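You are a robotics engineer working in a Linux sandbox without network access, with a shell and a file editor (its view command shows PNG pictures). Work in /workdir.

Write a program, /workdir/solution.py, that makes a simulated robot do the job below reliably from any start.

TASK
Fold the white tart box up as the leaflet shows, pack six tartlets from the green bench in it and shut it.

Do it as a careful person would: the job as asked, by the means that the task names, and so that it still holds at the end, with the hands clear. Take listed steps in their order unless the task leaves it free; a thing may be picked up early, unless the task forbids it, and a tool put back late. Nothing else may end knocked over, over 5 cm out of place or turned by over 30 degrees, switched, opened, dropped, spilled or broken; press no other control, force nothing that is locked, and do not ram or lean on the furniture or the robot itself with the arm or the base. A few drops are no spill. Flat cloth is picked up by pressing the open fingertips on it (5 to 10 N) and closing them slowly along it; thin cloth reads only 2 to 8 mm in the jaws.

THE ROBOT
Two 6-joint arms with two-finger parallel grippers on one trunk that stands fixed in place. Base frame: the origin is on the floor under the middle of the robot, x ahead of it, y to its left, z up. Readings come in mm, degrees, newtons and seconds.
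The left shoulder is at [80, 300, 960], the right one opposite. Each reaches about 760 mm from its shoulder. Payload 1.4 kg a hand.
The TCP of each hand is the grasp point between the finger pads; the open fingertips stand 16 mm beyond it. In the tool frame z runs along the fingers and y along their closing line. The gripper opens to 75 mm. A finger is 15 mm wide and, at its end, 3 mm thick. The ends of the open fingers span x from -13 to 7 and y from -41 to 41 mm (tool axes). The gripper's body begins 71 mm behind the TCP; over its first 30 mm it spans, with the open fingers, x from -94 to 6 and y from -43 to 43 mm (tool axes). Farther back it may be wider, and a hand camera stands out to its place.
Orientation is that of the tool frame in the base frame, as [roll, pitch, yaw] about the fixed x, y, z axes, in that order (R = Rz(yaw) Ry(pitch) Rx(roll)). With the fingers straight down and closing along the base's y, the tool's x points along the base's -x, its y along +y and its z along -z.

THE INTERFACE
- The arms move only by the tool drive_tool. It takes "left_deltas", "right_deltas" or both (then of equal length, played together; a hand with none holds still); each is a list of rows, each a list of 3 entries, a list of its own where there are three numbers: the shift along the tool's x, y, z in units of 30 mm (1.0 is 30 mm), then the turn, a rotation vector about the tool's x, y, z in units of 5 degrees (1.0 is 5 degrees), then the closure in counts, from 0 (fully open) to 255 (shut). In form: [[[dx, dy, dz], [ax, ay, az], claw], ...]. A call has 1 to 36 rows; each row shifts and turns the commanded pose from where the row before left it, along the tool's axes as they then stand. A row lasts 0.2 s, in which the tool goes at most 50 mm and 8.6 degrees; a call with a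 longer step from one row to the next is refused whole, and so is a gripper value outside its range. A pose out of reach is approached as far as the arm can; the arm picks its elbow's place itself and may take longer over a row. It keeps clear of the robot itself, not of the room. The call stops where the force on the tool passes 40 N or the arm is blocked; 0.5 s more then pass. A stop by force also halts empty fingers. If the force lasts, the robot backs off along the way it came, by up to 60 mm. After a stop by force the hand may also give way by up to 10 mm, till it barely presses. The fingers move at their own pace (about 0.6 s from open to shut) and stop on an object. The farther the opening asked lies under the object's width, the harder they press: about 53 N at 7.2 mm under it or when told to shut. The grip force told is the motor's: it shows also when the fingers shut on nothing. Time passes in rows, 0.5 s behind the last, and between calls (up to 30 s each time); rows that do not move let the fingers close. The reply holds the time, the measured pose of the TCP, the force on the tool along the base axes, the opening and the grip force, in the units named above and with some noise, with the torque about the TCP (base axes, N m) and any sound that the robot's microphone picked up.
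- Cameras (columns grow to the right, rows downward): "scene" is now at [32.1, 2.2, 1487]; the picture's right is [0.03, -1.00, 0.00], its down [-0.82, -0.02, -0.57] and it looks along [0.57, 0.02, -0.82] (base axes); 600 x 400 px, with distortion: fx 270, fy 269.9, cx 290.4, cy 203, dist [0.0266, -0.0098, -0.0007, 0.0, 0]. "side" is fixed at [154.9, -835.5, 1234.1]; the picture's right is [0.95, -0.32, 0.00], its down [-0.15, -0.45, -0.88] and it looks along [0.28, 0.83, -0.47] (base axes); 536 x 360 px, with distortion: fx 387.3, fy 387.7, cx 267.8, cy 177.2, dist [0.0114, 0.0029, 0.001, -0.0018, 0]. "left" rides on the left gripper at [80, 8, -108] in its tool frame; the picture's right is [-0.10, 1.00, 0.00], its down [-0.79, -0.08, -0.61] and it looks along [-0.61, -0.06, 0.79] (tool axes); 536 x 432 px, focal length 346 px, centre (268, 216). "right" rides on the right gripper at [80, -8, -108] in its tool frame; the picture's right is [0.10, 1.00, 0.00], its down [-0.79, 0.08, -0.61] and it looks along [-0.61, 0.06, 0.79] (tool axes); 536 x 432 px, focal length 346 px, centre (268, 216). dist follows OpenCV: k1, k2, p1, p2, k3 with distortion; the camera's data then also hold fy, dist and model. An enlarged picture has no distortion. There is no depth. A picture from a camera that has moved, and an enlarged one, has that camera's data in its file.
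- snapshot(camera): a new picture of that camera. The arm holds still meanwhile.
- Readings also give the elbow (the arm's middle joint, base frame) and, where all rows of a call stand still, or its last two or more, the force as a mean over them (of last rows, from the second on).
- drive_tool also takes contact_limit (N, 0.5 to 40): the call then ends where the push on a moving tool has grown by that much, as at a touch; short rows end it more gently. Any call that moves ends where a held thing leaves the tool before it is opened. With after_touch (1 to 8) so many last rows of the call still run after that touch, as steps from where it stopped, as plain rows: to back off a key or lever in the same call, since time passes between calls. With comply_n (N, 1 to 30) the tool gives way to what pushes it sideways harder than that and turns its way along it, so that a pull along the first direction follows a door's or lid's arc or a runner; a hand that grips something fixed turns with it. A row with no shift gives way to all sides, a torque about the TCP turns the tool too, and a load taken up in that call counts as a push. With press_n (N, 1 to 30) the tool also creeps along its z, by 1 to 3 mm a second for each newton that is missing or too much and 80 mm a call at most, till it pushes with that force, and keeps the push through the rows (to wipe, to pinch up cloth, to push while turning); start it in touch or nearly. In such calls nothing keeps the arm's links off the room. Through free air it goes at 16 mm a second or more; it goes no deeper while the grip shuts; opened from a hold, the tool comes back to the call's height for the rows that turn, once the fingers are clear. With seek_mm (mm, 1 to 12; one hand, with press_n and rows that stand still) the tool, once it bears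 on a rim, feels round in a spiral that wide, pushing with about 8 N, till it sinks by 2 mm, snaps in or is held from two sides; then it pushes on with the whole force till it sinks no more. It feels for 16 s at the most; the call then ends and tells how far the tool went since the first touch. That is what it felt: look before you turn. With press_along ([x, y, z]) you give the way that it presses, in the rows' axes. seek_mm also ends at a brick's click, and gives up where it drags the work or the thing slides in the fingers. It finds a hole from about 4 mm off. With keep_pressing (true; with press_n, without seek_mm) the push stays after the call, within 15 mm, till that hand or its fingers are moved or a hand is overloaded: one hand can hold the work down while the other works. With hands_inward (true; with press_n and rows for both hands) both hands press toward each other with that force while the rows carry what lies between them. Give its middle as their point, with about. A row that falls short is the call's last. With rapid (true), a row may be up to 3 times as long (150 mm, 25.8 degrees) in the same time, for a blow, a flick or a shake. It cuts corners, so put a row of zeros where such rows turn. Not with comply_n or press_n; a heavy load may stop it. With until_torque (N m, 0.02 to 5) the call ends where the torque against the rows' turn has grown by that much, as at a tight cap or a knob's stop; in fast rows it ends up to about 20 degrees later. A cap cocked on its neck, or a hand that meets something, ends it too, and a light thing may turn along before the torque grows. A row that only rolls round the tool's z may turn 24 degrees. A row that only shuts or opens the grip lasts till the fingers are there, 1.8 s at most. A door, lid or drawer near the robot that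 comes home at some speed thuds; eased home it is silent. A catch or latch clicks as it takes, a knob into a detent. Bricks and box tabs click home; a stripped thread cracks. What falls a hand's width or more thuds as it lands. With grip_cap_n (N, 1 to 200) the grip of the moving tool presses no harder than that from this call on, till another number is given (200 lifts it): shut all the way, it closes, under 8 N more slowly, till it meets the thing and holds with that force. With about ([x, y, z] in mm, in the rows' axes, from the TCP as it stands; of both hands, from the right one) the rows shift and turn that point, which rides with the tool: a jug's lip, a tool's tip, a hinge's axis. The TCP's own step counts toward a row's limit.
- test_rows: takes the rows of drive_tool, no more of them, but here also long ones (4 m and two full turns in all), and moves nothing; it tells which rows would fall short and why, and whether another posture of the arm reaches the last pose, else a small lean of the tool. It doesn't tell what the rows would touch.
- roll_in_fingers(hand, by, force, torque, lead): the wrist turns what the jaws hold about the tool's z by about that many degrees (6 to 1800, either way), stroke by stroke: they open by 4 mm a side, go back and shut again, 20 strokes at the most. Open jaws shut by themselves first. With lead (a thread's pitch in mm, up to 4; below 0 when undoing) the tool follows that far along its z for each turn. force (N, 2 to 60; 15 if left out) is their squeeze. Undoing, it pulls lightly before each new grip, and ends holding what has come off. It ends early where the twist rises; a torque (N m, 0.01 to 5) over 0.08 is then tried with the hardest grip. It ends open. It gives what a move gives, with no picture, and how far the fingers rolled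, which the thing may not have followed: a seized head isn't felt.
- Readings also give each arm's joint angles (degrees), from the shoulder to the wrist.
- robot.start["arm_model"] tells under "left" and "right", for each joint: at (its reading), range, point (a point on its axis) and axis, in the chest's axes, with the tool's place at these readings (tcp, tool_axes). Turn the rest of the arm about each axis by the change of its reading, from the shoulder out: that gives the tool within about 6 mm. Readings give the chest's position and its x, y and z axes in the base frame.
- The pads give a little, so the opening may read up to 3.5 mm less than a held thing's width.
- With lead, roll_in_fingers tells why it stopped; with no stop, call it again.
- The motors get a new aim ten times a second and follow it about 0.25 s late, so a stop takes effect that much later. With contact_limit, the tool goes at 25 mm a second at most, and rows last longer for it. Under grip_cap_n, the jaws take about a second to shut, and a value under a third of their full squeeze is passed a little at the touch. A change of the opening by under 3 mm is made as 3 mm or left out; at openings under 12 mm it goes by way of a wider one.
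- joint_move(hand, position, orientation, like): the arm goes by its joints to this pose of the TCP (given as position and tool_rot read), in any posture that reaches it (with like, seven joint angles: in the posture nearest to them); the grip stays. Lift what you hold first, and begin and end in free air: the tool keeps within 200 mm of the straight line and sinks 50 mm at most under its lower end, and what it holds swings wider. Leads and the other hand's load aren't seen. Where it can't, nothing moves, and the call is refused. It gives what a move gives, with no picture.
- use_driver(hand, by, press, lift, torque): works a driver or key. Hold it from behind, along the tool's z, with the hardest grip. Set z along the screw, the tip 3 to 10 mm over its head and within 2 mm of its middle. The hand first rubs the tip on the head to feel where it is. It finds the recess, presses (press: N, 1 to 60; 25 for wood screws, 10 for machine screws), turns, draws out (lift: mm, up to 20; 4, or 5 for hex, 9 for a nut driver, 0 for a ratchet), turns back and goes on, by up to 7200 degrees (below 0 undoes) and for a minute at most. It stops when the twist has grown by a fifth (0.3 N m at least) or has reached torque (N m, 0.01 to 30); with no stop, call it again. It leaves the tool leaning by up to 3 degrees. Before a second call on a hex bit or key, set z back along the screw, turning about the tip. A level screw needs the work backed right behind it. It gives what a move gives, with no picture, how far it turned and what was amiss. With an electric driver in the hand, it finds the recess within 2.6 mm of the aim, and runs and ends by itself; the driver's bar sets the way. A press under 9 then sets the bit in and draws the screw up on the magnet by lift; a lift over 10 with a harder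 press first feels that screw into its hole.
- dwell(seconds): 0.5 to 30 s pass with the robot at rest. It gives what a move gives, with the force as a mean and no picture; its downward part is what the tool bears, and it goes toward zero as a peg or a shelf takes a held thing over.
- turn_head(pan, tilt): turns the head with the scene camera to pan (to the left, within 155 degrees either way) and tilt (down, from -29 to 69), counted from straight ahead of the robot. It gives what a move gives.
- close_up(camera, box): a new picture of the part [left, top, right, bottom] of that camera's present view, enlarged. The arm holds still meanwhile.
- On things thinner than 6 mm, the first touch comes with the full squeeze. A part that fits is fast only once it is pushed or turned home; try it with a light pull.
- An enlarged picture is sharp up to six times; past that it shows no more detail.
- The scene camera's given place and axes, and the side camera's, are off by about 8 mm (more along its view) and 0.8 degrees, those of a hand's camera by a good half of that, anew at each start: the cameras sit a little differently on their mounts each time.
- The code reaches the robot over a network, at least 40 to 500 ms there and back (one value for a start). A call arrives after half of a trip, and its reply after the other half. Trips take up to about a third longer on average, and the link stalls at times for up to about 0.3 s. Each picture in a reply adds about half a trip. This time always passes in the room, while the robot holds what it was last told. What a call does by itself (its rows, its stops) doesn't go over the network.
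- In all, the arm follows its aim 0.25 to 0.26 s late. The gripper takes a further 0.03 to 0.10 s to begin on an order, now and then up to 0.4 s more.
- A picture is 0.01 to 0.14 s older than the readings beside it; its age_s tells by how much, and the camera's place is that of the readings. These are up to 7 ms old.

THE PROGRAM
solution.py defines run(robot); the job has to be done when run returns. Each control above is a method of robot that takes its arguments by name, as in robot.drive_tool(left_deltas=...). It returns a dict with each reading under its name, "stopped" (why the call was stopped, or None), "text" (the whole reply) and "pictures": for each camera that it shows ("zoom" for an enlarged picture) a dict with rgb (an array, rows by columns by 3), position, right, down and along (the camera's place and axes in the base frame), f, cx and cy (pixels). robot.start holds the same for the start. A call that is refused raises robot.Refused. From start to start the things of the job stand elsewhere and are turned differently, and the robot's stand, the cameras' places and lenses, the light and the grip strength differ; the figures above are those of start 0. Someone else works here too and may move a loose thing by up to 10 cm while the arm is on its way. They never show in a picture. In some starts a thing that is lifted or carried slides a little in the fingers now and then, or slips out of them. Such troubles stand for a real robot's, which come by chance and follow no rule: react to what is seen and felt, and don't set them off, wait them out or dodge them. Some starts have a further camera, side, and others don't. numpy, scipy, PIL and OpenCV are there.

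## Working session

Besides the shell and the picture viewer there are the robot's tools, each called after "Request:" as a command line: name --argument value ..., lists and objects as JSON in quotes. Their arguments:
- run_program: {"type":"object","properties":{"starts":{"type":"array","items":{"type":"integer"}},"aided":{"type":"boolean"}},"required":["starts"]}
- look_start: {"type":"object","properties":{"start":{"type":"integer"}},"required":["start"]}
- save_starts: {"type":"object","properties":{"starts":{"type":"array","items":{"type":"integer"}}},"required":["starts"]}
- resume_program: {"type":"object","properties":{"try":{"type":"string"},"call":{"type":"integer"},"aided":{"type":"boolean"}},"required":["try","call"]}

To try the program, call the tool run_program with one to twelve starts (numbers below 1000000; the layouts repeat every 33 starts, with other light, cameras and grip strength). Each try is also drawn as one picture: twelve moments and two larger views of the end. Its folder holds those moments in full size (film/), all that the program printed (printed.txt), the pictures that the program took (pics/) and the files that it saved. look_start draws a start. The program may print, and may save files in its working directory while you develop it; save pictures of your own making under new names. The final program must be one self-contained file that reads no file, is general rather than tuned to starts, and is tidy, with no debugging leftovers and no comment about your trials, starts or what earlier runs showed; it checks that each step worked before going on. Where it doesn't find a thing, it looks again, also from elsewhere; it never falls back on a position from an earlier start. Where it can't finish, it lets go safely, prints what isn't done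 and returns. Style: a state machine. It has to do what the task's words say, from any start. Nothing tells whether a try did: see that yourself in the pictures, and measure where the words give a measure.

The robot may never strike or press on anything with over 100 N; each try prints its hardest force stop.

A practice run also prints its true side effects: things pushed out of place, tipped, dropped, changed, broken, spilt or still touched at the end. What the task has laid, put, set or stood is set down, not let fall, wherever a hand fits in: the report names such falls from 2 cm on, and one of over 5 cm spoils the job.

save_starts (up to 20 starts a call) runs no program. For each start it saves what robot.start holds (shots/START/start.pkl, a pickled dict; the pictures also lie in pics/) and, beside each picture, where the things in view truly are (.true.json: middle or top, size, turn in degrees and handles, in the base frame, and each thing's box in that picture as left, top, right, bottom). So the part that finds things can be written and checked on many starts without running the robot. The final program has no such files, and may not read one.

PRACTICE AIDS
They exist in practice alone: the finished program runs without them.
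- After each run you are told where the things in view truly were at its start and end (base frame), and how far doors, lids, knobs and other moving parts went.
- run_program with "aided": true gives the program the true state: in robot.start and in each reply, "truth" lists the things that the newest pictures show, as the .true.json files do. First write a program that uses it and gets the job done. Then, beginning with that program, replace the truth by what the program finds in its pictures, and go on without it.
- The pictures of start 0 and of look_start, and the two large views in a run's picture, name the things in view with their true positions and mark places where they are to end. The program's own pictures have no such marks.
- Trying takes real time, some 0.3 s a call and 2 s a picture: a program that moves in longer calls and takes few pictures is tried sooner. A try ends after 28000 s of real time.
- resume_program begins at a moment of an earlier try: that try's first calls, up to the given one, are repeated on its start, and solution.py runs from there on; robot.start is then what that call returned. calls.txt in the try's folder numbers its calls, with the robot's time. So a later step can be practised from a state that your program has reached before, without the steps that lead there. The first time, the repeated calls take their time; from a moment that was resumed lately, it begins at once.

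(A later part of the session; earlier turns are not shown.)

```bash
cd /workdir; cat src/d_rig.py
```

```text
# ------------------------------------------------------------------ moving the arms

OPEN = 75.
STIFFNESS = np.radians([80, 80, 80, 10, 10, 10])
FRICTION = {'left': [.35, .3, .45, 1.25, 1.15, .85], 'right': [.46, .3, .45, 1.35, .98, 1.02]}
LOAD_FRICTION = np.array([0, 3.4, 2.4, 0, 0, 0]) / 1000
SAG = np.array([0, -.09, -.3, .03, -.05, 0])
# The robot's deck reaches this far (x, y, z); right of NEIGHBOURS (y, z) other things stand on the bench.
DECK = np.array([162., 430., 895.])
NEIGHBOURS = (-610., 870.)
WRIST_BALLS = [(68, 76, 35), (76, 27, 37), (0, 0, 54)]
FOREARM_BALLS = [(70, -45, 32), (85, 0, 28), (120, -45, 40), (170, -50, 60)]
CELL = 4.
PLAN_X, PLAN_Y = np.arange(120, 900, CELL), np.arange(-800, 560, CELL)
FENCE_LEAN = .5


class Setback(Exception):
    """A step did not go as planned."""


def hand_hull(width):
    """Corner points of the hand behind its fingertips; the last eight are the camera's."""
    finger = [(6, 26, -55), (6, 26, -71), (-97, 26, -71), (-97, 8, -58), (-56, 12, -40), (-56, 0, -40)]
    points = [(x, side * (width / 2 + y), z) for side in (1, -1) for x, y, z in finger]
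    points += [(x, y, z) for x in (-94, 6) for y in (-43, 43) for z in (-71, -101)]
    points += [(-44 + 31 * cos(a), 31 * sin(a), z) for a in range(0, 360, 45) for z in (-135, -200)]
    points += [(80 + x, y, -108 + z) for x in (-18, 18) for y in (-24, 24) for z in (-18, 18)]
    return np.array(points, float)


def hand_balls(width):
    """Balls (x, y, z, radius) that cover the hand."""
    finger = [(-2, 2, 8, 9), (-6, 3, -10, 13), (-14, 3, -30, 19), (-30, 3, -48, 22), (-59, 0, -73, 33)]
    body = [(-25, 0, -86, 38), (-67, 0, -88, 43), (-42, 0, -130, 31), (-42, 0, -169, 28), (35, 0, -122, 14), (85, 0, -114, 24)]
    return np.array([(x, side * (width / 2 + y), z, r) for side in (1, -1) for x, y, z, r in finger] + body, float)


def joint_room(q):
    return min((q - LOWER).min(), (UPPER - q).min())


def gap_between(a, b):
    return (cdist(a[:, :3], b[:, :3]) - a[:, 3, None] - b[:, 3]).min()


def best(candidates, score, what):
    """The candidate with the highest score; a score of None rules one out."""
    scored = [(value, i) for i, candidate in enumerate(candidates) if (value := score(candidate)) is not None]
    if not scored:
        raise Setback(f'no pose of the hand will do for {what}')
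    return candidates[max(scored)[1]]


def fingertips(point, x, z=(0, 0, -1)):
    """The tool's pose with the middle of its fingertips at this point."""
    return pose(point, frame(z, x)) @ shift(z=-TIP)


class Arm:
    """One arm: where its tool truly is, and the commands that make up for its soft, rubbing joints."""

    def __init__(self, hand, reading):
        self.hand = hand
        self.offsets = np.zeros(6)
        self.mount = np.eye(4)
        self.fence = np.full(len(PLAN_Y), PLAN_X[-1])
        self.way_down, self.adrift = None, True
        self.width = reading[hand + '_grip_width']
        self.read(reading)
        self.anchor(read_pose(reading, hand))

    def read(self, reading):
        self.joints = inverse(self.hand, read_pose(reading, self.hand))
        self.opening = reading[self.hand + '_grip_width']
        self.force = np.array(reading[self.hand + '_ft_force'])

    def anchor(self, command):
        """Starts afresh from a commanded pose that is known."""
        self.command = command
        self.goal = self.joints.copy()
        self.way = np.clip((inverse(self.hand, command) - self.joints - SAG) / self.band(self.joints), -1, 1)
        self.push = np.zeros(3)

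    def place(self, q):
        return self.mount @ forward(self.hand, q + self.offsets)

    def solve(self, T):
        return inverse(self.hand, invert(self.mount) @ T) - self.offsets

    @property
    def pose(self):
        return self.place(self.joints)

    @property
    def aim(self):
        return self.place(self.goal)

    def band(self, q):
        """How far each joint trails its command."""
        T, points, axes = linkage(self.hand, q)
        lever = apply(T, [-30, 0, -110]) - points
        return FRICTION[self.hand] + LOAD_FRICTION * np.abs(lever[:, 1] * axes[:, 0] - lever[:, 0] * axes[:, 1])

    def lead(self, T, push):
        """The command under which the tool moves on to T and pushes with this force at its fingertips."""
        q = self.solve(T)
        if joint_room(q) < .5:
            raise Setback('a pose is out of reach')
        self.way = np.clip(self.way + (q - self.goal) / .15, -1, 1)
        self.goal, self.push = q, push
        return forward(self.hand, np.clip(q + SAG + self.band(q) * self.way + self.give(q) @ push, LOWER - 15 * (LOWER == 25), UPPER))

    def give(self, q):
        """How far each joint gives per newton on the fingertips."""
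        tool, points, axes = linkage(self.hand, q)
        return np.cross(axes, apply(tool, [0, 0, TIP]) - points) / 1000 / STIFFNESS[:, None]

    def lag(self):
        """The further push that would bring the tool to its aim."""
        return np.linalg.lstsq(self.give(self.goal), self.goal - self.joints, rcond=None)[0]

    def cover(self, q, width):
        """Balls that cover the arm at these joint angles, as the motors reckon it."""
        T, (_, shoulder, elbow, wrist, centre, _), axes = linkage(self.hand, q)
        hand = hand_balls(width)
        hand[:, :3] = apply(T, hand[:, :3])
        links = [[*(wrist + a * unit(end - wrist) + b * cross(unit(end - wrist), axes[3])), radius]
                 for end, balls in ((centre, WRIST_BALLS), (elbow, FOREARM_BALLS)) for a, b, radius in balls]
        return np.vstack([hand, links, np.c_[np.linspace(elbow, shoulder, 4), np.full(4, 50.)]])

    def balls(self, T, width):
        """Balls that cover the arm where it truly is."""
        balls = self.cover(self.solve(T) + self.offsets, width)
        return np.c_[apply(self.mount, balls[:, :3]), balls[:, 3]]

    def sweep(self, path, width):
        path = [item if isinstance(item, tuple) else (item, width) for item in path]
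        return np.vstack([self.cover(self.solve(T), opening) for T, opening in path])

    def room(self, T, width, rival=None, things=None):
        """A rough margin (degrees, or some mm) of a pose to the joints' limits, the robot, the room, the other arm and things."""
        q = self.solve(T)
        room = joint_room(q)
        if room < 0:
            return room
        corners, (tool, (_, shoulder, elbow, *_), _) = hand_hull(width), linkage(self.hand, q)
        (x, y, z), read = apply(T, corners).T, apply(tool, corners)
        robot = min((np.abs(read) - DECK).max(1).min(), np.hypot(x, y).min() - 90,
                    cdist(read, [shoulder, (shoulder + elbow) / 2, elbow]).min() - 65)
        fence = np.interp(y, PLAN_Y, self.fence) + FENCE_LEAN * (z - BENCH) - x
        aside = np.maximum(y - NEIGHBOURS[0], z - NEIGHBOURS[1])
        room = min(room, robot / 2 + 3, (z.min() - BENCH - CARD) / 2 + 2, fence.min() / 4, aside.min() / 4)
        if rival is not None and room >= 0:
            room = min(room, gap_between(self.cover(q, width), rival) / 3)
        if things is not None and len(things) and room >= 0:
            room = min(room, gap_between(self.balls(T, width), things) / 3)
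        return room

    def leeway(self, path, width, rival=None, things=None):
        """The least room along a path of poses, or of (pose, opening) pairs."""
        least = np.inf
        for item in path:
            least = min(least, self.room(*(item if isinstance(item, tuple) else (item, width)), rival, things))
            if least < 0:
                break
        return least


class Rig:
    """The robot's two arms."""

    def __init__(self, robot):
        self.robot = robot
        self.reading = robot.start
        self.clicks = 0
        self.left, self.right = Arm('left', robot.start), Arm('right', robot.start)

    def partner(self, arm):
        return self.left if arm is self.right else self.right

    def other(self, arm):
        """Balls that cover the other arm."""
        other = self.partner(arm)
        return other.cover(other.goal, other.width)

    def take(self, reading):
        self.reading = reading
        self.clicks += sum(line.count('click') for line in reading['text'].splitlines() if line.startswith('heard'))
        self.left.read(reading)
        self.right.read(reading)

    def send(self, arm, commands, yielding=False, **options):
        """Drives through (commanded pose, opening) pairs. With yielding, card that leaves the fingers is no reason to stop."""
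        while commands:
            steps = [(arm.command, 0)]
            for T, width in commands:
                start = steps[-1][0]
                distance, angle = apart(start, T)
                count = int(max(distance / 48, angle / 8.3)) + 1
                steps += [(blend(start, T, (i + 1) / count), width) for i in range(count)]
            rows = []
            for (A, _), (B, width) in zip(steps, steps[1:37]):
                step = invert(A) @ B
                rows.append([(step[:3, 3] / 30).tolist(), (rotvec(step[:3, :3]) / 5).tolist(),
                             float(np.clip(255 * (1 - width / OPEN), 0, 255))])
            self.take(self.robot.drive_tool(**{arm.hand + '_deltas': rows}, **options))
            arm.command, commands, stopped = steps[len(rows)][0], steps[len(rows) + 1:], self.reading['stopped']
            if stopped and yielding and 'held thing left' in stopped:
                other = self.partner(arm)
                holding = [(other.command, other.width)]
                for each in arm, other:
                    each.command, each.adrift = read_pose(self.reading, each.hand), True
                self.send(other, holding, yielding=True)
                commands = steps[int(re.search(r'\d+', stopped)[0]):]
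            elif stopped or 'out of reach' in self.reading['text']:
                for each in (self.left, self.right) if stopped else (arm,):
                    each.anchor(read_pose(self.reading, each.hand))
                    each.adrift = True
                raise Setback(stopped or 'a row fell short')

    def move(self, arm, path, width=None, push=None, step=25, twist=6, rest=1, **options):
        """Takes the tool along true poses; an item of the path may also be (pose, opening) or (pose, opening, push)."""
        if width is not None:
            arm.width = width
        last = (arm.aim, arm.width, arm.push)
        points = []
        for item in path if isinstance(path, list) else [path]:
            T, opening, force = (*item, None)[:3] if isinstance(item, tuple) else (item, None, None)
            opening = last[1] if opening is None else opening
            force = np.array(force if force is not None else last[2] if push is None else push, float)
            distance, angle = apart(last[0], T)
            count = int(max(distance / step, angle / twist, np.linalg.norm(force - last[2]) / 3) - 1e-6) + 1
            points += [(blend(last[0], T, t), last[1] + t * (opening - last[1]), last[2] + t * (force - last[2]))
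                       for t in np.arange(1, count + 1) / count]
            last = (T, opening, force)
        before = (arm.goal, arm.way, arm.push)
        try:
            commands = [(arm.lead(T, force), opening) for T, opening, force in points]
        except Setback:
            arm.goal, arm.way, arm.push = before
            raise
        arm.width = last[1]
        self.send(arm, commands + commands[-1:] * rest, **options)

    def track(self, arm, path, most, **options):
        """Follows a path under a load, item by item, pushing as hard as the lag shows to be needed, up to most."""
        for item in path:
            push = arm.push + .8 * arm.lag()
            self.move(arm, [item], push=push * min(1, most / max(np.linalg.norm(push), 1e-6)), **options)

    def jump(self, arm, T):
        """Goes by the joints to a pose in free air, which also makes the commanded pose known again."""
        q = arm.solve(T)
        command = forward(arm.hand, q)
        self.take(self.robot.joint_move(
            hand=arm.hand, position=command[:3, 3].tolist(), like=np.insert(q, 2, 0).tolist(),
            orientation=Rotation.from_matrix(command[:3, :3]).as_euler('xyz', degrees=True).tolist()))
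        arm.anchor(command)
        arm.adrift = False

    def settle(self, arm, tries=2):
        """Works off what is left of the joints' lag in free air."""
        for _ in range(tries):
            error = arm.goal - arm.joints
            if np.abs(error / [1, 1, 1, 2, 2, 3]).max() < .12:
                return
            q = inverse(arm.hand, arm.command)
            onward = (error * arm.way > 0) & (np.abs(arm.way) > .9)
            back = ~onward & (np.abs(error) > .08)
            arm.way = np.where(back, np.sign(error), arm.way)
            q = np.where(back, arm.goal + SAG + .85 * arm.band(arm.goal) * arm.way, q + onward * error)
            T = forward(arm.hand, np.clip(q, LOWER - 15 * (LOWER == 25), UPPER))
            self.send(arm, [(blend(arm.command, T, .5), arm.width), (T, arm.width), (T, arm.width)])

    def route(self, arm, corners):
        """Poses on the way through these, going evenly by the joints."""
        poses = []
        for A, B in zip(corners, corners[1:]):
            distance, angle = apart(A, B)
            count = int(max(distance / 32, angle / 6.5)) + 1
            poses += [arm.place(q) for q in np.linspace(arm.solve(A), arm.solve(B), count + 1)[1:]]
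        return poses

    def detours(self, arm, start, goal):
        """Corners of ways from start to goal: straight, over the top, then ever more roundabout."""
        for here, there in (0, 0), (40, 0), (0, 40), (40, 40), (90, 40), (40, 90), (90, 90), (150, 150):
            yield [shift(z=here) @ start] * (here > 0) + [shift(z=there) @ goal] * (there > 0) + [goal]
        dice = np.random.default_rng(0)
        for spread in np.linspace(.3, 1.5, 300):
            first, last = (shift(*dice.normal(0, 25 * spread, 2), dice.uniform(0, 90)) @ T @ shift(z=-dice.uniform(0, 50))
                           for T in (start, goal))
            middle = (arm.solve(start) + arm.solve(goal)) / 2 + dice.normal([0, -12, 0, 0, 0, 0], spread * np.array([20, 12, 15, 25, 25, 25]))
            yield [first, arm.place(np.clip(middle, LOWER + 5, UPPER - 5)), last, goal]

    def travel(self, arm, T, width, things):
        """Goes through free air to T, clear of the other arm and of things (balls)."""
        other, start, widest = self.other(arm), arm.aim, max(width, arm.width)
        ends = [(E, arm.room(E, widest, other), gap_between(arm.balls(E, widest), things)) for E in (start, T)]

        def clear(P):
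            slack = [(room + apart(P, E)[0] / 20 - 1, gap + apart(P, E)[0] / 8 - 4) for E, room, gap in ends]
            room, gap = np.min(slack + [(4, 10)], axis=0)
            return (joint_room(arm.solve(P)) > .6 and arm.room(P, widest, other) >= room
                    and gap_between(arm.balls(P, widest), things) >= gap)

        for corners in self.detours(arm, start, T):
            if all(clear(C) for C in corners):
                poses = self.route(arm, [start] + corners)
                if all(clear(P) for P in poses):
                    return self.move(arm, poses, width=width, push=(0, 0, 0), step=45, twist=8, rest=0, grip_cap_n=200)
        raise Setback('there is no clear way for the hand')
```

```bash
cd /workdir; cat src/e_sight.py src/f_hands.py
```

```text
# ------------------------------------------------------------------ finding things

FILLING_HEIGHT = 16.
HEAD_VIEWS = [(-5, 58), (6, 54), (-16, 61)]
FLAT = np.r_[60, 60, 60, 8, 8, 8, np.full(len(NAMES) - 1, .01)]
# How far, in mm and degrees, the robot may be from its drawings: the scene camera, and an arm's joints, foot and camera.
SCENE_SPREAD = np.array([6, 6, 9, .6, .6, .6])
ARM_SPREAD = np.array([1, 1, 1, 2.5, 2.5, 2.5, 5, 5, 5, .5, .5, .5, 4, 4, 4, .5, .5, .5])
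TRUNK_SAG = np.array([0, 0, 0, 0, -.8, 0])


def small_move(step):
    return nudged(np.eye(4), step)


def mounting(hand, step):
    return nudged(shift(*arm_base(hand)), step + TRUNK_SAG) @ shift(*-arm_base(hand))


def in_hand_view(uv):
    """Which pixels of a hand's camera the shut fingers leave free."""
    u, v = uv[..., 0], uv[..., 1]
    return (u > 0) & (u < 536) & (v > 0) & (v < 335) & (np.abs(u - 268) > np.minimum((v - 148) * .74, 130))


def green_level(greenness, seen):
    """The greenness that parts the bench from all else."""
    return np.percentile(greenness[seen], 93) - .11


def blank_in(view):
    """The flat blank, roughly, from its outline against the bench."""
    greenness, _, light, seen = view.plan(PLAN_X, PLAN_Y, BENCH)
    green = greenness > green_level(greenness, seen)
    white = ~green & (light > np.median(light[green & seen]) - .1)
    image = np.pad(np.where(white, 1, -1) * seen, 60).astype(np.float32)
    found = []
    for yaw in range(0, 360, 3):
        inside = np.zeros((181, 181), np.uint8)
        for outline in OUTLINES.values():
            cv2.fillPoly(inside, [np.round((outline @ turn(UP, yaw).T)[:, 1::-1] / CELL + 90).astype(np.int32)], 1)
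        band = cv2.dilate(inside, np.ones((9, 9))) - inside
        template = (inside / inside.sum() - band / band.sum()).astype(np.float32)
        _, score, _, (j, i) = cv2.minMaxLoc(cv2.matchTemplate(image, template, cv2.TM_CCORR))
        found.append((score, PLAN_X[0] + (i + 30) * CELL, PLAN_Y[0] + (j + 30) * CELL, yaw))
    return Box(lying(*max(found)[1:]))


def tartlets_in(view, xs, ys, ground=BENCH):
    """The middles (x, y) of the red fillings over a grid."""
    cell = xs[1] - xs[0]
    _, redness, _, seen = view.plan(xs, ys, ground + FILLING_HEIGHT)
    red = (seen & (redness > np.percentile(redness[seen], 20) + .57)).astype(np.uint8)
    _, _, stats, middles = cv2.connectedComponentsWithStats(cv2.morphologyEx(red, cv2.MORPH_CLOSE, np.ones((round(7 / cell),) * 2)))
    return [np.array([xs[0] + i * cell, ys[0] + j * cell]) for (*_, wide, tall, area), (j, i) in zip(stats[1:], middles[1:])
            if area * cell ** 2 > 450 and max(wide, tall) * cell < 60]


def tartlet_balls(spots, ground=BENCH):
    ring = [(0, 0, 9, 11)] + [(14.5 * cos(a), 14.5 * sin(a), 9, 11) for a in range(0, 360, 45)]
    return np.array([np.add([*spot, ground, 0], ball) for spot in spots for ball in ring]).reshape(-1, 4)


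class Sight(Rig):
    """Keeps track of the box (self.box), the tartlets and the bench."""

    def __init__(self, robot):
        super().__init__(robot)
        self.eyes = {hand: invert(read_pose(robot.start, hand)) @ camera_pose(robot.start['pictures'][hand]) for hand in SIGN}
        self.eye_errors = dict.fromkeys(('scene', *SIGN), np.eye(4))
        self.box = self.before = self.head = None
        self.unsure, self.tartlets, self.head_turns = (), [], 0

    def things(self):
        card = np.vstack([box.points() for box in (self.box, self.before) if box] + [[0, 0, BENCH]])
        return np.vstack([np.c_[card, np.full(len(card), 2.)], tartlet_balls(self.tartlets)])

    def reach(self, arm, T, width):
        self.travel(arm, T, width, self.things())
        if arm.adrift:
            with suppress(self.robot.Refused):
                self.jump(arm, T)

    def park(self, arm):
        """Takes a hand out of the scene camera's way."""
        T = pose([245, 485 * SIGN[arm.hand], 955], frame(-UP, [-1, -.5 * SIGN[arm.hand], 0]))
        if apart(arm.aim, T)[0] > 30:
            self.reach(arm, T, arm.width)

    def enlarge(self, points, margin):
        """A close-up by the scene camera of these points and what is round them."""
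        uv = self.head.project(np.vstack([points + [x, y, 0] for x in (-margin, margin) for y in (-margin, margin)]))
        box = np.r_[np.maximum(uv.min(0), 0), np.minimum(uv.max(0), self.head.size)]
        picture = self.robot.close_up(camera='scene', box=box.tolist())['pictures']['zoom']
        view = View(picture, camera_pose(picture) @ self.eye_errors['scene'])
        for arm in self.left, self.right:
            view.hide(arm.balls(arm.pose, arm.opening))
        return view

    def overview(self):
        return self.enlarge(np.array([[x, y, BENCH] for x in (240, 780) for y in (-650, 400)]), 20)

    def flat_fit(self, view, box, reach, turns):
        """The flat blank as a camera sees it, how doubtful that is, and how well it agrees."""
        _, box = max((view.shifted(box.moved(box.place @ spin(UP, yaw)), reach) for yaw in turns), key=lambda found: found[0])
        box, doubt = view.fit(box, box, FLAT, (12, 8, 6, 4, 3, 2, 2))
        agreed, shown = view.agreement(box)
        return box, doubt[:6, :6], agreed / (shown + 10)

    def aim_head(self):
        """Turns the head to the next of its views of the bench."""
        pan, tilt = HEAD_VIEWS[self.head_turns % len(HEAD_VIEWS)]
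        self.head_turns += 1
        self.take(self.robot.turn_head(pan=pan, tilt=tilt))
        picture = self.robot.snapshot(camera='scene')['pictures']['scene']
        self.head = Lens(picture, camera_pose(picture))

    def find_blank(self):
        rough = blank_in(self.overview())
        view = self.enlarge(rough.points(), 35)
        box, doubt, agreement = self.flat_fit(view, rough, 24, (-3, 0, 3))
        log('blank', rough.place[:2, 3], bearing(rough.place[:, 0]), offset(rough.place, box.place), agreement * 100)
        if agreement < .3:
            raise Setback('the flat box is not to be seen')
        self.box = Box(levelled(box.place))
        self.sightings = [('scene', view.camera @ invert(self.eye_errors['scene']), view.camera, box.place, doubt)]
        self.adjust()
        self.chart_bench()

    def adjust(self):
        """Finds the blank's place and the errors of the cameras and the arms that best explain all sightings of the blank."""
        start, spread = self.box.place, np.r_[100, 100, 30, SCENE_SPREAD, ARM_SPREAD, ARM_SPREAD]

        def unpack(x):
            return nudged(start, np.r_[x[:2], 0, 0, 0, x[2]]), small_move(x[3:9]), {'left': x[9:27], 'right': x[27:]}

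        def misses(x):
            place, scene, arms = unpack(x)
            rows = []
            for (name, read, assumed, seen, _), scale in zip(self.sightings, scales):
                camera = read @ scene if name == 'scene' else (
                    mounting(name, arms[name][6:12]) @ forward(name, read + arms[name][:6]) @ self.eyes[name] @ small_move(arms[name][12:]))
                miss = scale @ offset(seen, assumed @ invert(camera) @ place)
                rows.append(miss / (1 + miss @ miss / 40) ** .4)
            return np.concatenate(rows + [x / spread])

        play = np.diag([.8, .8, .8, .15, .15, .15]) ** 2
        scales = [np.linalg.inv(np.linalg.cholesky(doubt + play / (25 if name == 'scene' else 1))) for name, *_, doubt in self.sightings]
        result = least_squares(misses, np.zeros(len(spread)), x_scale=spread, ftol=1e-4)
        place, self.eye_errors['scene'], arms = unpack(result.x)
        self.box = Box(place)
        for arm in self.left, self.right:
            errors = arms[arm.hand]
            arm.offsets, arm.mount, self.eye_errors[arm.hand] = errors[:6], mounting(arm.hand, errors[6:12]), small_move(errors[12:])
        self.result = result

    def chart_bench(self):
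        """Maps the green bench: its free top, its near edge, and the fence that the leaflet and the wall make behind it."""
        view = self.overview()
        greenness, _, _, seen = view.plan(PLAN_X, PLAN_Y, BENCH)
        green = cv2.medianBlur((seen & (greenness > green_level(greenness, seen))).astype(np.uint8), 3)
        top = green.copy()
        for outline in OUTLINES.values():
            cells = np.round((apply(self.box.place, outline)[:, 1::-1] - [PLAN_Y[0], PLAN_X[0]]) / CELL).astype(np.int32)
            cv2.polylines(cv2.fillPoly(top, [cells], 1), [cells], True, 1, 3)
        spots = tartlets_in(view, np.arange(180, 800, 2.), np.arange(-400, 500, 2.))
        for x, y in spots:
            cv2.circle(top, [round((y - PLAN_Y[0]) / CELL), round((x - PLAN_X[0]) / CELL)], round(42 / CELL), 1, -1)
        _, parts = cv2.connectedComponents(cv2.morphologyEx(top, cv2.MORPH_CLOSE, np.ones((3, 3))))
        top = parts == parts[tuple(np.round((self.box.place[:2, 3] - [PLAN_X[0], PLAN_Y[0]]) / CELL).astype(int))]
        columns = top.sum(0) * CELL > 150
        self.edge = np.median(PLAN_X[top.argmax(0)][columns]) + 8
        self.bench = top & (PLAN_X > self.edge)[:, None]
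        backs = np.where(columns & (PLAN_Y > -600), PLAN_X[len(PLAN_X) - 1 - top[::-1].argmax(0)], PLAN_X[-1])
        self.left.fence = self.right.fence = minimum_filter1d(median_filter(backs, 15), 9)
        self.find_tartlets()

    def on_bench(self, spot, margin):
        i, j = np.round((spot - [PLAN_X[0], PLAN_Y[0]]) / CELL).astype(int)
        cells = round(margin / CELL)
        return min(i, j) >= cells and self.bench[i - cells:i + cells + 1, j - cells:j + cells + 1].all()

    def find_tartlets(self):
        xs, ys = np.arange(self.edge, 800, 1.5), np.arange(-350, PLAN_Y[self.bench.any(0)].max(), 1.5)
        view = self.enlarge(np.array([[x, y, BENCH] for x in xs[[0, -1]] for y in ys[[0, -1]]]), 10)
        self.tartlets = [spot for spot in tartlets_in(view, xs, ys) if self.on_bench(spot, 0)]

    def hand_view(self, arm):
        """A picture by a hand's camera, and the joints' readings that go with it."""
        picture = self.robot.snapshot(camera=arm.hand)['pictures'][arm.hand]
        q = inverse(arm.hand, camera_pose(picture) @ invert(self.eyes[arm.hand]))
        return View(picture, arm.place(q) @ self.eyes[arm.hand] @ self.eye_errors[arm.hand]), q

    def viewpoints(self, arm, count):
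        """Poses, as unlike each other as may be, from which a hand's camera sees much of the flat blank."""
        dice, eye, other = np.random.default_rng(self.head_turns), self.eyes[arm.hand], self.other(arm)
        lens, rim = Lens(self.robot.start['pictures'][arm.hand], eye), apply(self.box.place, RIM_POINT[RIM_JOINED < 0][::4])
        found = []
        for _ in range(6000):
            R = from_rotvec([*dice.normal(0, 30, 2), 0]) @ frame(-UP, heading(dice.uniform(0, 360)))
            target = apply(self.box.place, [dice.uniform(-60, 60), dice.uniform(-120, 220), 0])
            T = pose(target - R @ (eye[:3, 3] + dice.uniform(240, 420) * unit([-.45, 0, .89])), R)
            if T[2, 3] > BENCH + 70 and (R @ eye[:3, 2])[2] < -.6 and in_hand_view(lens.project(apply(invert(T), rim))).mean() > .5:
                if arm.room(T, 0, other) > 8 and arm.solve(T)[1] > -25 and arm.solve(T)[2] < 145:
                    found.append(arm.solve(T))
        chosen = found[:1]
        while len(chosen) < min(count, len(found)):
            chosen.append(found[cdist(found, chosen, w=[2, 2, 1, 1, 1, .4], metric='euclidean').min(1).argmax()])
        return [arm.place(q) for q in sorted(chosen, key=lambda q: q[5])]

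    def calibrate(self):
        """Lets each hand look at the blank from many sides, to learn where the hand truly is."""
        for arm in self.right, self.left:
            good = 0
            for T in self.viewpoints(arm, 11):
                try:
                    self.reach(arm, T, 0)
                except Setback:
                    continue
                self.take(self.robot.dwell(seconds=.6))
                view, q = self.hand_view(arm)
                view.open *= in_hand_view(np.stack(np.meshgrid(*map(np.arange, view.size)), -1))
                box, doubt, agreement = self.flat_fit(view, self.box, 20 if good > 2 else 56, (-2, 0, 2) if good > 2 else range(-6, 7, 2))
                if agreement > .3:
                    good += 1
                    self.sightings.append((arm.hand, q, view.camera, box.place, doubt))
                    if good < 5:
                        self.adjust()
            self.park(arm)
            if good < 6:
                raise Setback(f'the {arm.hand} camera did not see the box often enough')
        self.adjust()
        box, _, agreement = self.flat_fit(self.enlarge(self.box.points(), 35), self.box, 24, (0,))
        if agreement < .3 or apart(self.box.place, box.place)[0] > 4:
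            raise Setback('the box was moved while the hands looked at it')
        self.chart_bench()

    def expect(self, box, *unsure):
        """Notes what the box should be like after the coming move, and which of its angles are then to be measured."""
        self.before, self.box, self.unsure = self.before or self.box, box, tuple(dict.fromkeys(self.unsure + unsure))

    def match(self, view, guess, reach, turns, lifted):
        spread = np.r_[15, 15, (10, 5, 5) if lifted else (.7, .15, .15), 4, [12 if name in self.unsure else 2 for name in NAMES[1:]]]
        _, box = max((view.shifted(guess.moved(guess.place @ spin(UP, yaw)), reach) for yaw in turns), key=lambda found: found[0])
        for ranges in (8, 6, 4), (5, 4, 3, 2, 2):
            for name in self.unsure:
                ends = [state.angles[name] for state in (self.before, self.box)]
                trials = [box.bent({name: angle}) for angle in np.arange(max(min(ends) - 15, -12), max(ends) + 22, 2.5)]
                box = max(trials, key=lambda trial: view.agreement(trial)[0] - abs(trial.angles[name] - guess.angles[name]) / 60)
            settled = guess.bent({name: box.angles[name] for name in self.unsure})
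            box, _ = view.fit(box, settled.moved(guess.place if lifted else levelled(box.place)), spread, ranges)
        return (*view.agreement(box), box if lifted else box.moved(levelled(box.place)))

    def look(self, lifted=False):
        """Finds the box and its angles anew: first near where it should be, then farther off."""
        guesses = [box for box in (self.box, self.before) if box]
        for reach, turns in (28, (-4, 0, 4)), (132, range(-40, 41, 4)):
            view = self.enlarge(np.vstack([box.points() for box in guesses]), reach + 10)
            agreed, shown, box = max((self.match(view, guess, reach, turns, lifted) for guess in guesses), key=lambda found: found[0])
            self.report(view, box, agreed, shown, lifted)
            if agreed > .24 * (shown + 10):
                self.box, self.before, self.unsure = box, None, ()
                return
        raise Setback('the box cannot be made out')

    def confirm(self):
        """Makes sure, with a hand about to touch it, that the box still is where it was seen."""
        view = self.enlarge(self.box.points(), 38)
        agreed, shown, box = self.match(view, self.box, 28, (0,), False)
        self.report(view, box, agreed, shown, 'confirm')
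        distance, angle = apart(self.box.place, box.place)
        if shown > 40 and (agreed < .15 * shown or distance > 7 or angle > 4):
            raise Setback('the box is not where it was')
# ------------------------------------------------------------------ taking hold of the card


def along_panel(angle, depth, along=0., lean=0., flip=1):
    """In a crease's frame: the fingers lie along a panel that stands at this angle, their tips at depth from the crease."""
    return spin([0, -1, 0], angle) @ pose([depth, along, 0], turn(UP, lean) @ frame([-1, 0, 0], [0, flip, 0])) @ shift(z=-TIP)


def astride(tilt, inner, width, along, lean, flip):
    """In a crease's frame: one fingertip stands on the card at x = inner, and the hand is tipped inward about it."""
    return shift(inner, along, CARD / 2) @ spin([0, -1, 0], tilt) @ shift(width / 2) @ along_panel(90, 0, 0, lean, flip)


def jaws_at_edge(crease, span, slope, skew, overlap, choice):
    """Pose and opening of jaws at this slope that reach over the edge of a panel which still lies askew between them."""
    gap = overlap * np.tan(np.radians(skew))
    across = shift(z=gap / 2 - span * sin(skew))
    return crease @ spin([0, -1, 0], slope) @ across @ along_panel(0, span * cos(skew) - overlap, *choice), gap


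def leading_tip(inward, height, tilt, width, along, lean, flip):
    """In a crease's frame: the inner fingertip is at this place, and the fingers point inward by tilt."""
    return shift(-inward, along, height) @ spin([0, -1, 0], 90 - tilt) @ shift(z=-width / 2) @ along_panel(0, 0, 0, lean, flip)


class Hands(Sight):
    """Pressing on the box, pinching it and carrying it."""

    def standing(self, *spared):
        """Balls on the tartlets and on the card that stands off the bench, but for these panels."""
        card = self.box.points(spared)
        card = card[card[:, 2] > BENCH + 12]
        return np.vstack([np.c_[card, np.zeros(len(card))], tartlet_balls(self.tartlets)])

    def approach(self, arm, far, near, width, confirm=True):
        """Brings a hand by way of far to near, just short of the box."""
        self.reach(arm, far, width)
        if confirm:
            self.confirm()
        self.move(arm, near)
        self.settle(arm)

    def withdraw(self, arm, step):
        """Shifts the hand by as much of this step as the arm allows."""
        for part in 1, .8, .6, .4, .2:
            T = shift(*np.multiply(step, part)) @ arm.aim
            if joint_room(arm.solve(T)) > 1 and arm.room(T, arm.width) > min(arm.room(arm.aim, arm.width), 1) - .4:
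                return self.move(arm, T, push=(0, 0, 0), rest=0)

    def let_go(self, arm, width, step):
        self.move(arm, arm.aim, width=width, push=(0, 0, 0), rest=3, grip_cap_n=200, yielding=True)
        arm.way_down = None
        self.withdraw(arm, step)

    def check_pinch(self, arm, what, thickest=8):
        self.show(arm, 'pinch')
        if not 1 < arm.opening < thickest:
            raise Setback(f'the jaws did not close on the {what}')

    def plan_press(self, arm, spots, rival):
        """A pose of the shut hand with its fingertips on one of these spots, as upright as may be."""
        things = self.standing()

        def place(choice):
            spot, tilt, swing, roll = choice
            way = heading(bearing(spot - arm_base(arm.hand)) + swing) * sin(tilt) - UP * cos(tilt)
            return fingertips(spot, heading(roll), way)

        def score(choice):
            T = place(choice)
            room = min(arm.leeway([T, shift(z=45) @ T], 0, rival, things), (apply(T, hand_hull(0))[:, 2].min() - BENCH - 18) / 2)
            return min(room, 10) - .12 * choice[1] if room > 3 else None

        return place(best([(spot, tilt, swing, roll) for spot in spots for tilt in (0, 15, 25, 35, 45)
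                           for swing in (range(-90, 91, 30) if tilt else (0,)) for roll in range(0, 360, 30)], score, 'holding the box'))

    def press(self, arm, T, force, confirm=True):
        """Sets the shut fingertips down at T and pushes down."""
        self.approach(arm, shift(z=40) @ T, shift(z=9) @ T, 0, confirm)
        T = shift(z=-3) @ T
        self.move(arm, [T, (T, None, -force * UP)], step=5, rest=0)
        self.show(arm, 'press')

    def release(self, arm):
        self.move(arm, arm.aim, push=(0, 0, 0), rest=0)
        self.withdraw(arm, 45 * UP)

    def plan_grip(self, arms, walls, places):
        """An arm, and a pose in which it pinches one of these walls and can hold the box at places: (place, rival's balls)."""
        def place(choice):
            _, wall, *grip = choice
            return self.box.crease(wall) @ shift(-3 * (wall == 'front wall')) @ along_panel(self.box.angles[wall], 30, *grip)

        def score(choice):
            arm, T = choice[0], place(choice)
            room = arm.leeway([T, shift(z=50) @ T], 24, self.other(arm), tartlet_balls(self.tartlets))
            for P, rival in places:
                room = min(room, arm.room(P @ invert(self.box.place) @ T, 3, rival)) if room > 3 else room
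            return min(room, 12) - .03 * abs(choice[3]) - .01 * abs(choice[2]) if room > 3 else None

        choice = best([(arm, wall, along, lean, flip) for arm in arms for wall in walls for along in (-35, -18, 0, 18, 35)
                       for lean in (-50, -40, -30, -20, 20, 30, 40, 50) for flip in (1, -1)], score, 'holding the box')
        log('grip', choice[0].hand, choice[1:], score(choice))
        return choice[0], place(choice)

    def grip(self, arm, T):
        """Comes down on an upright wall and pinches it."""
        self.approach(arm, shift(z=50) @ T, shift(z=35) @ T, 24)
        self.move(arm, T, step=7)
        self.move(arm, T, width=0, rest=4)
        self.check_pinch(arm, 'wall', 13)

    def carry(self, arm, target):
        """Takes the box that the arm holds to target, just over the bench."""
        start, grip = self.box.place, invert(self.box.place) @ arm.aim
        self.expect(self.box.moved(target))
        self.move(arm, [shift(z=3) @ blend(start, target, t) @ grip for t in np.linspace(0, 1, 10)] + [target @ grip], step=15, twist=4)
        arm.way_down = levelled(target) @ grip

    def bring(self, target, walls):
        """Carries the box to target by one of these walls, if it lies too far from there. Tells whether it did."""
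        distance, angle = apart(self.box.place, target)
        if distance < 20 and angle < 7:
            return False
        arm, T = self.plan_grip((self.left, self.right), walls, [(blend(self.box.place, target, t), None) for t in (.5, 1)])
        self.grip(arm, T)
        self.carry(arm, target)
        self.let_go(arm, 24, 50 * UP)
        return True
```

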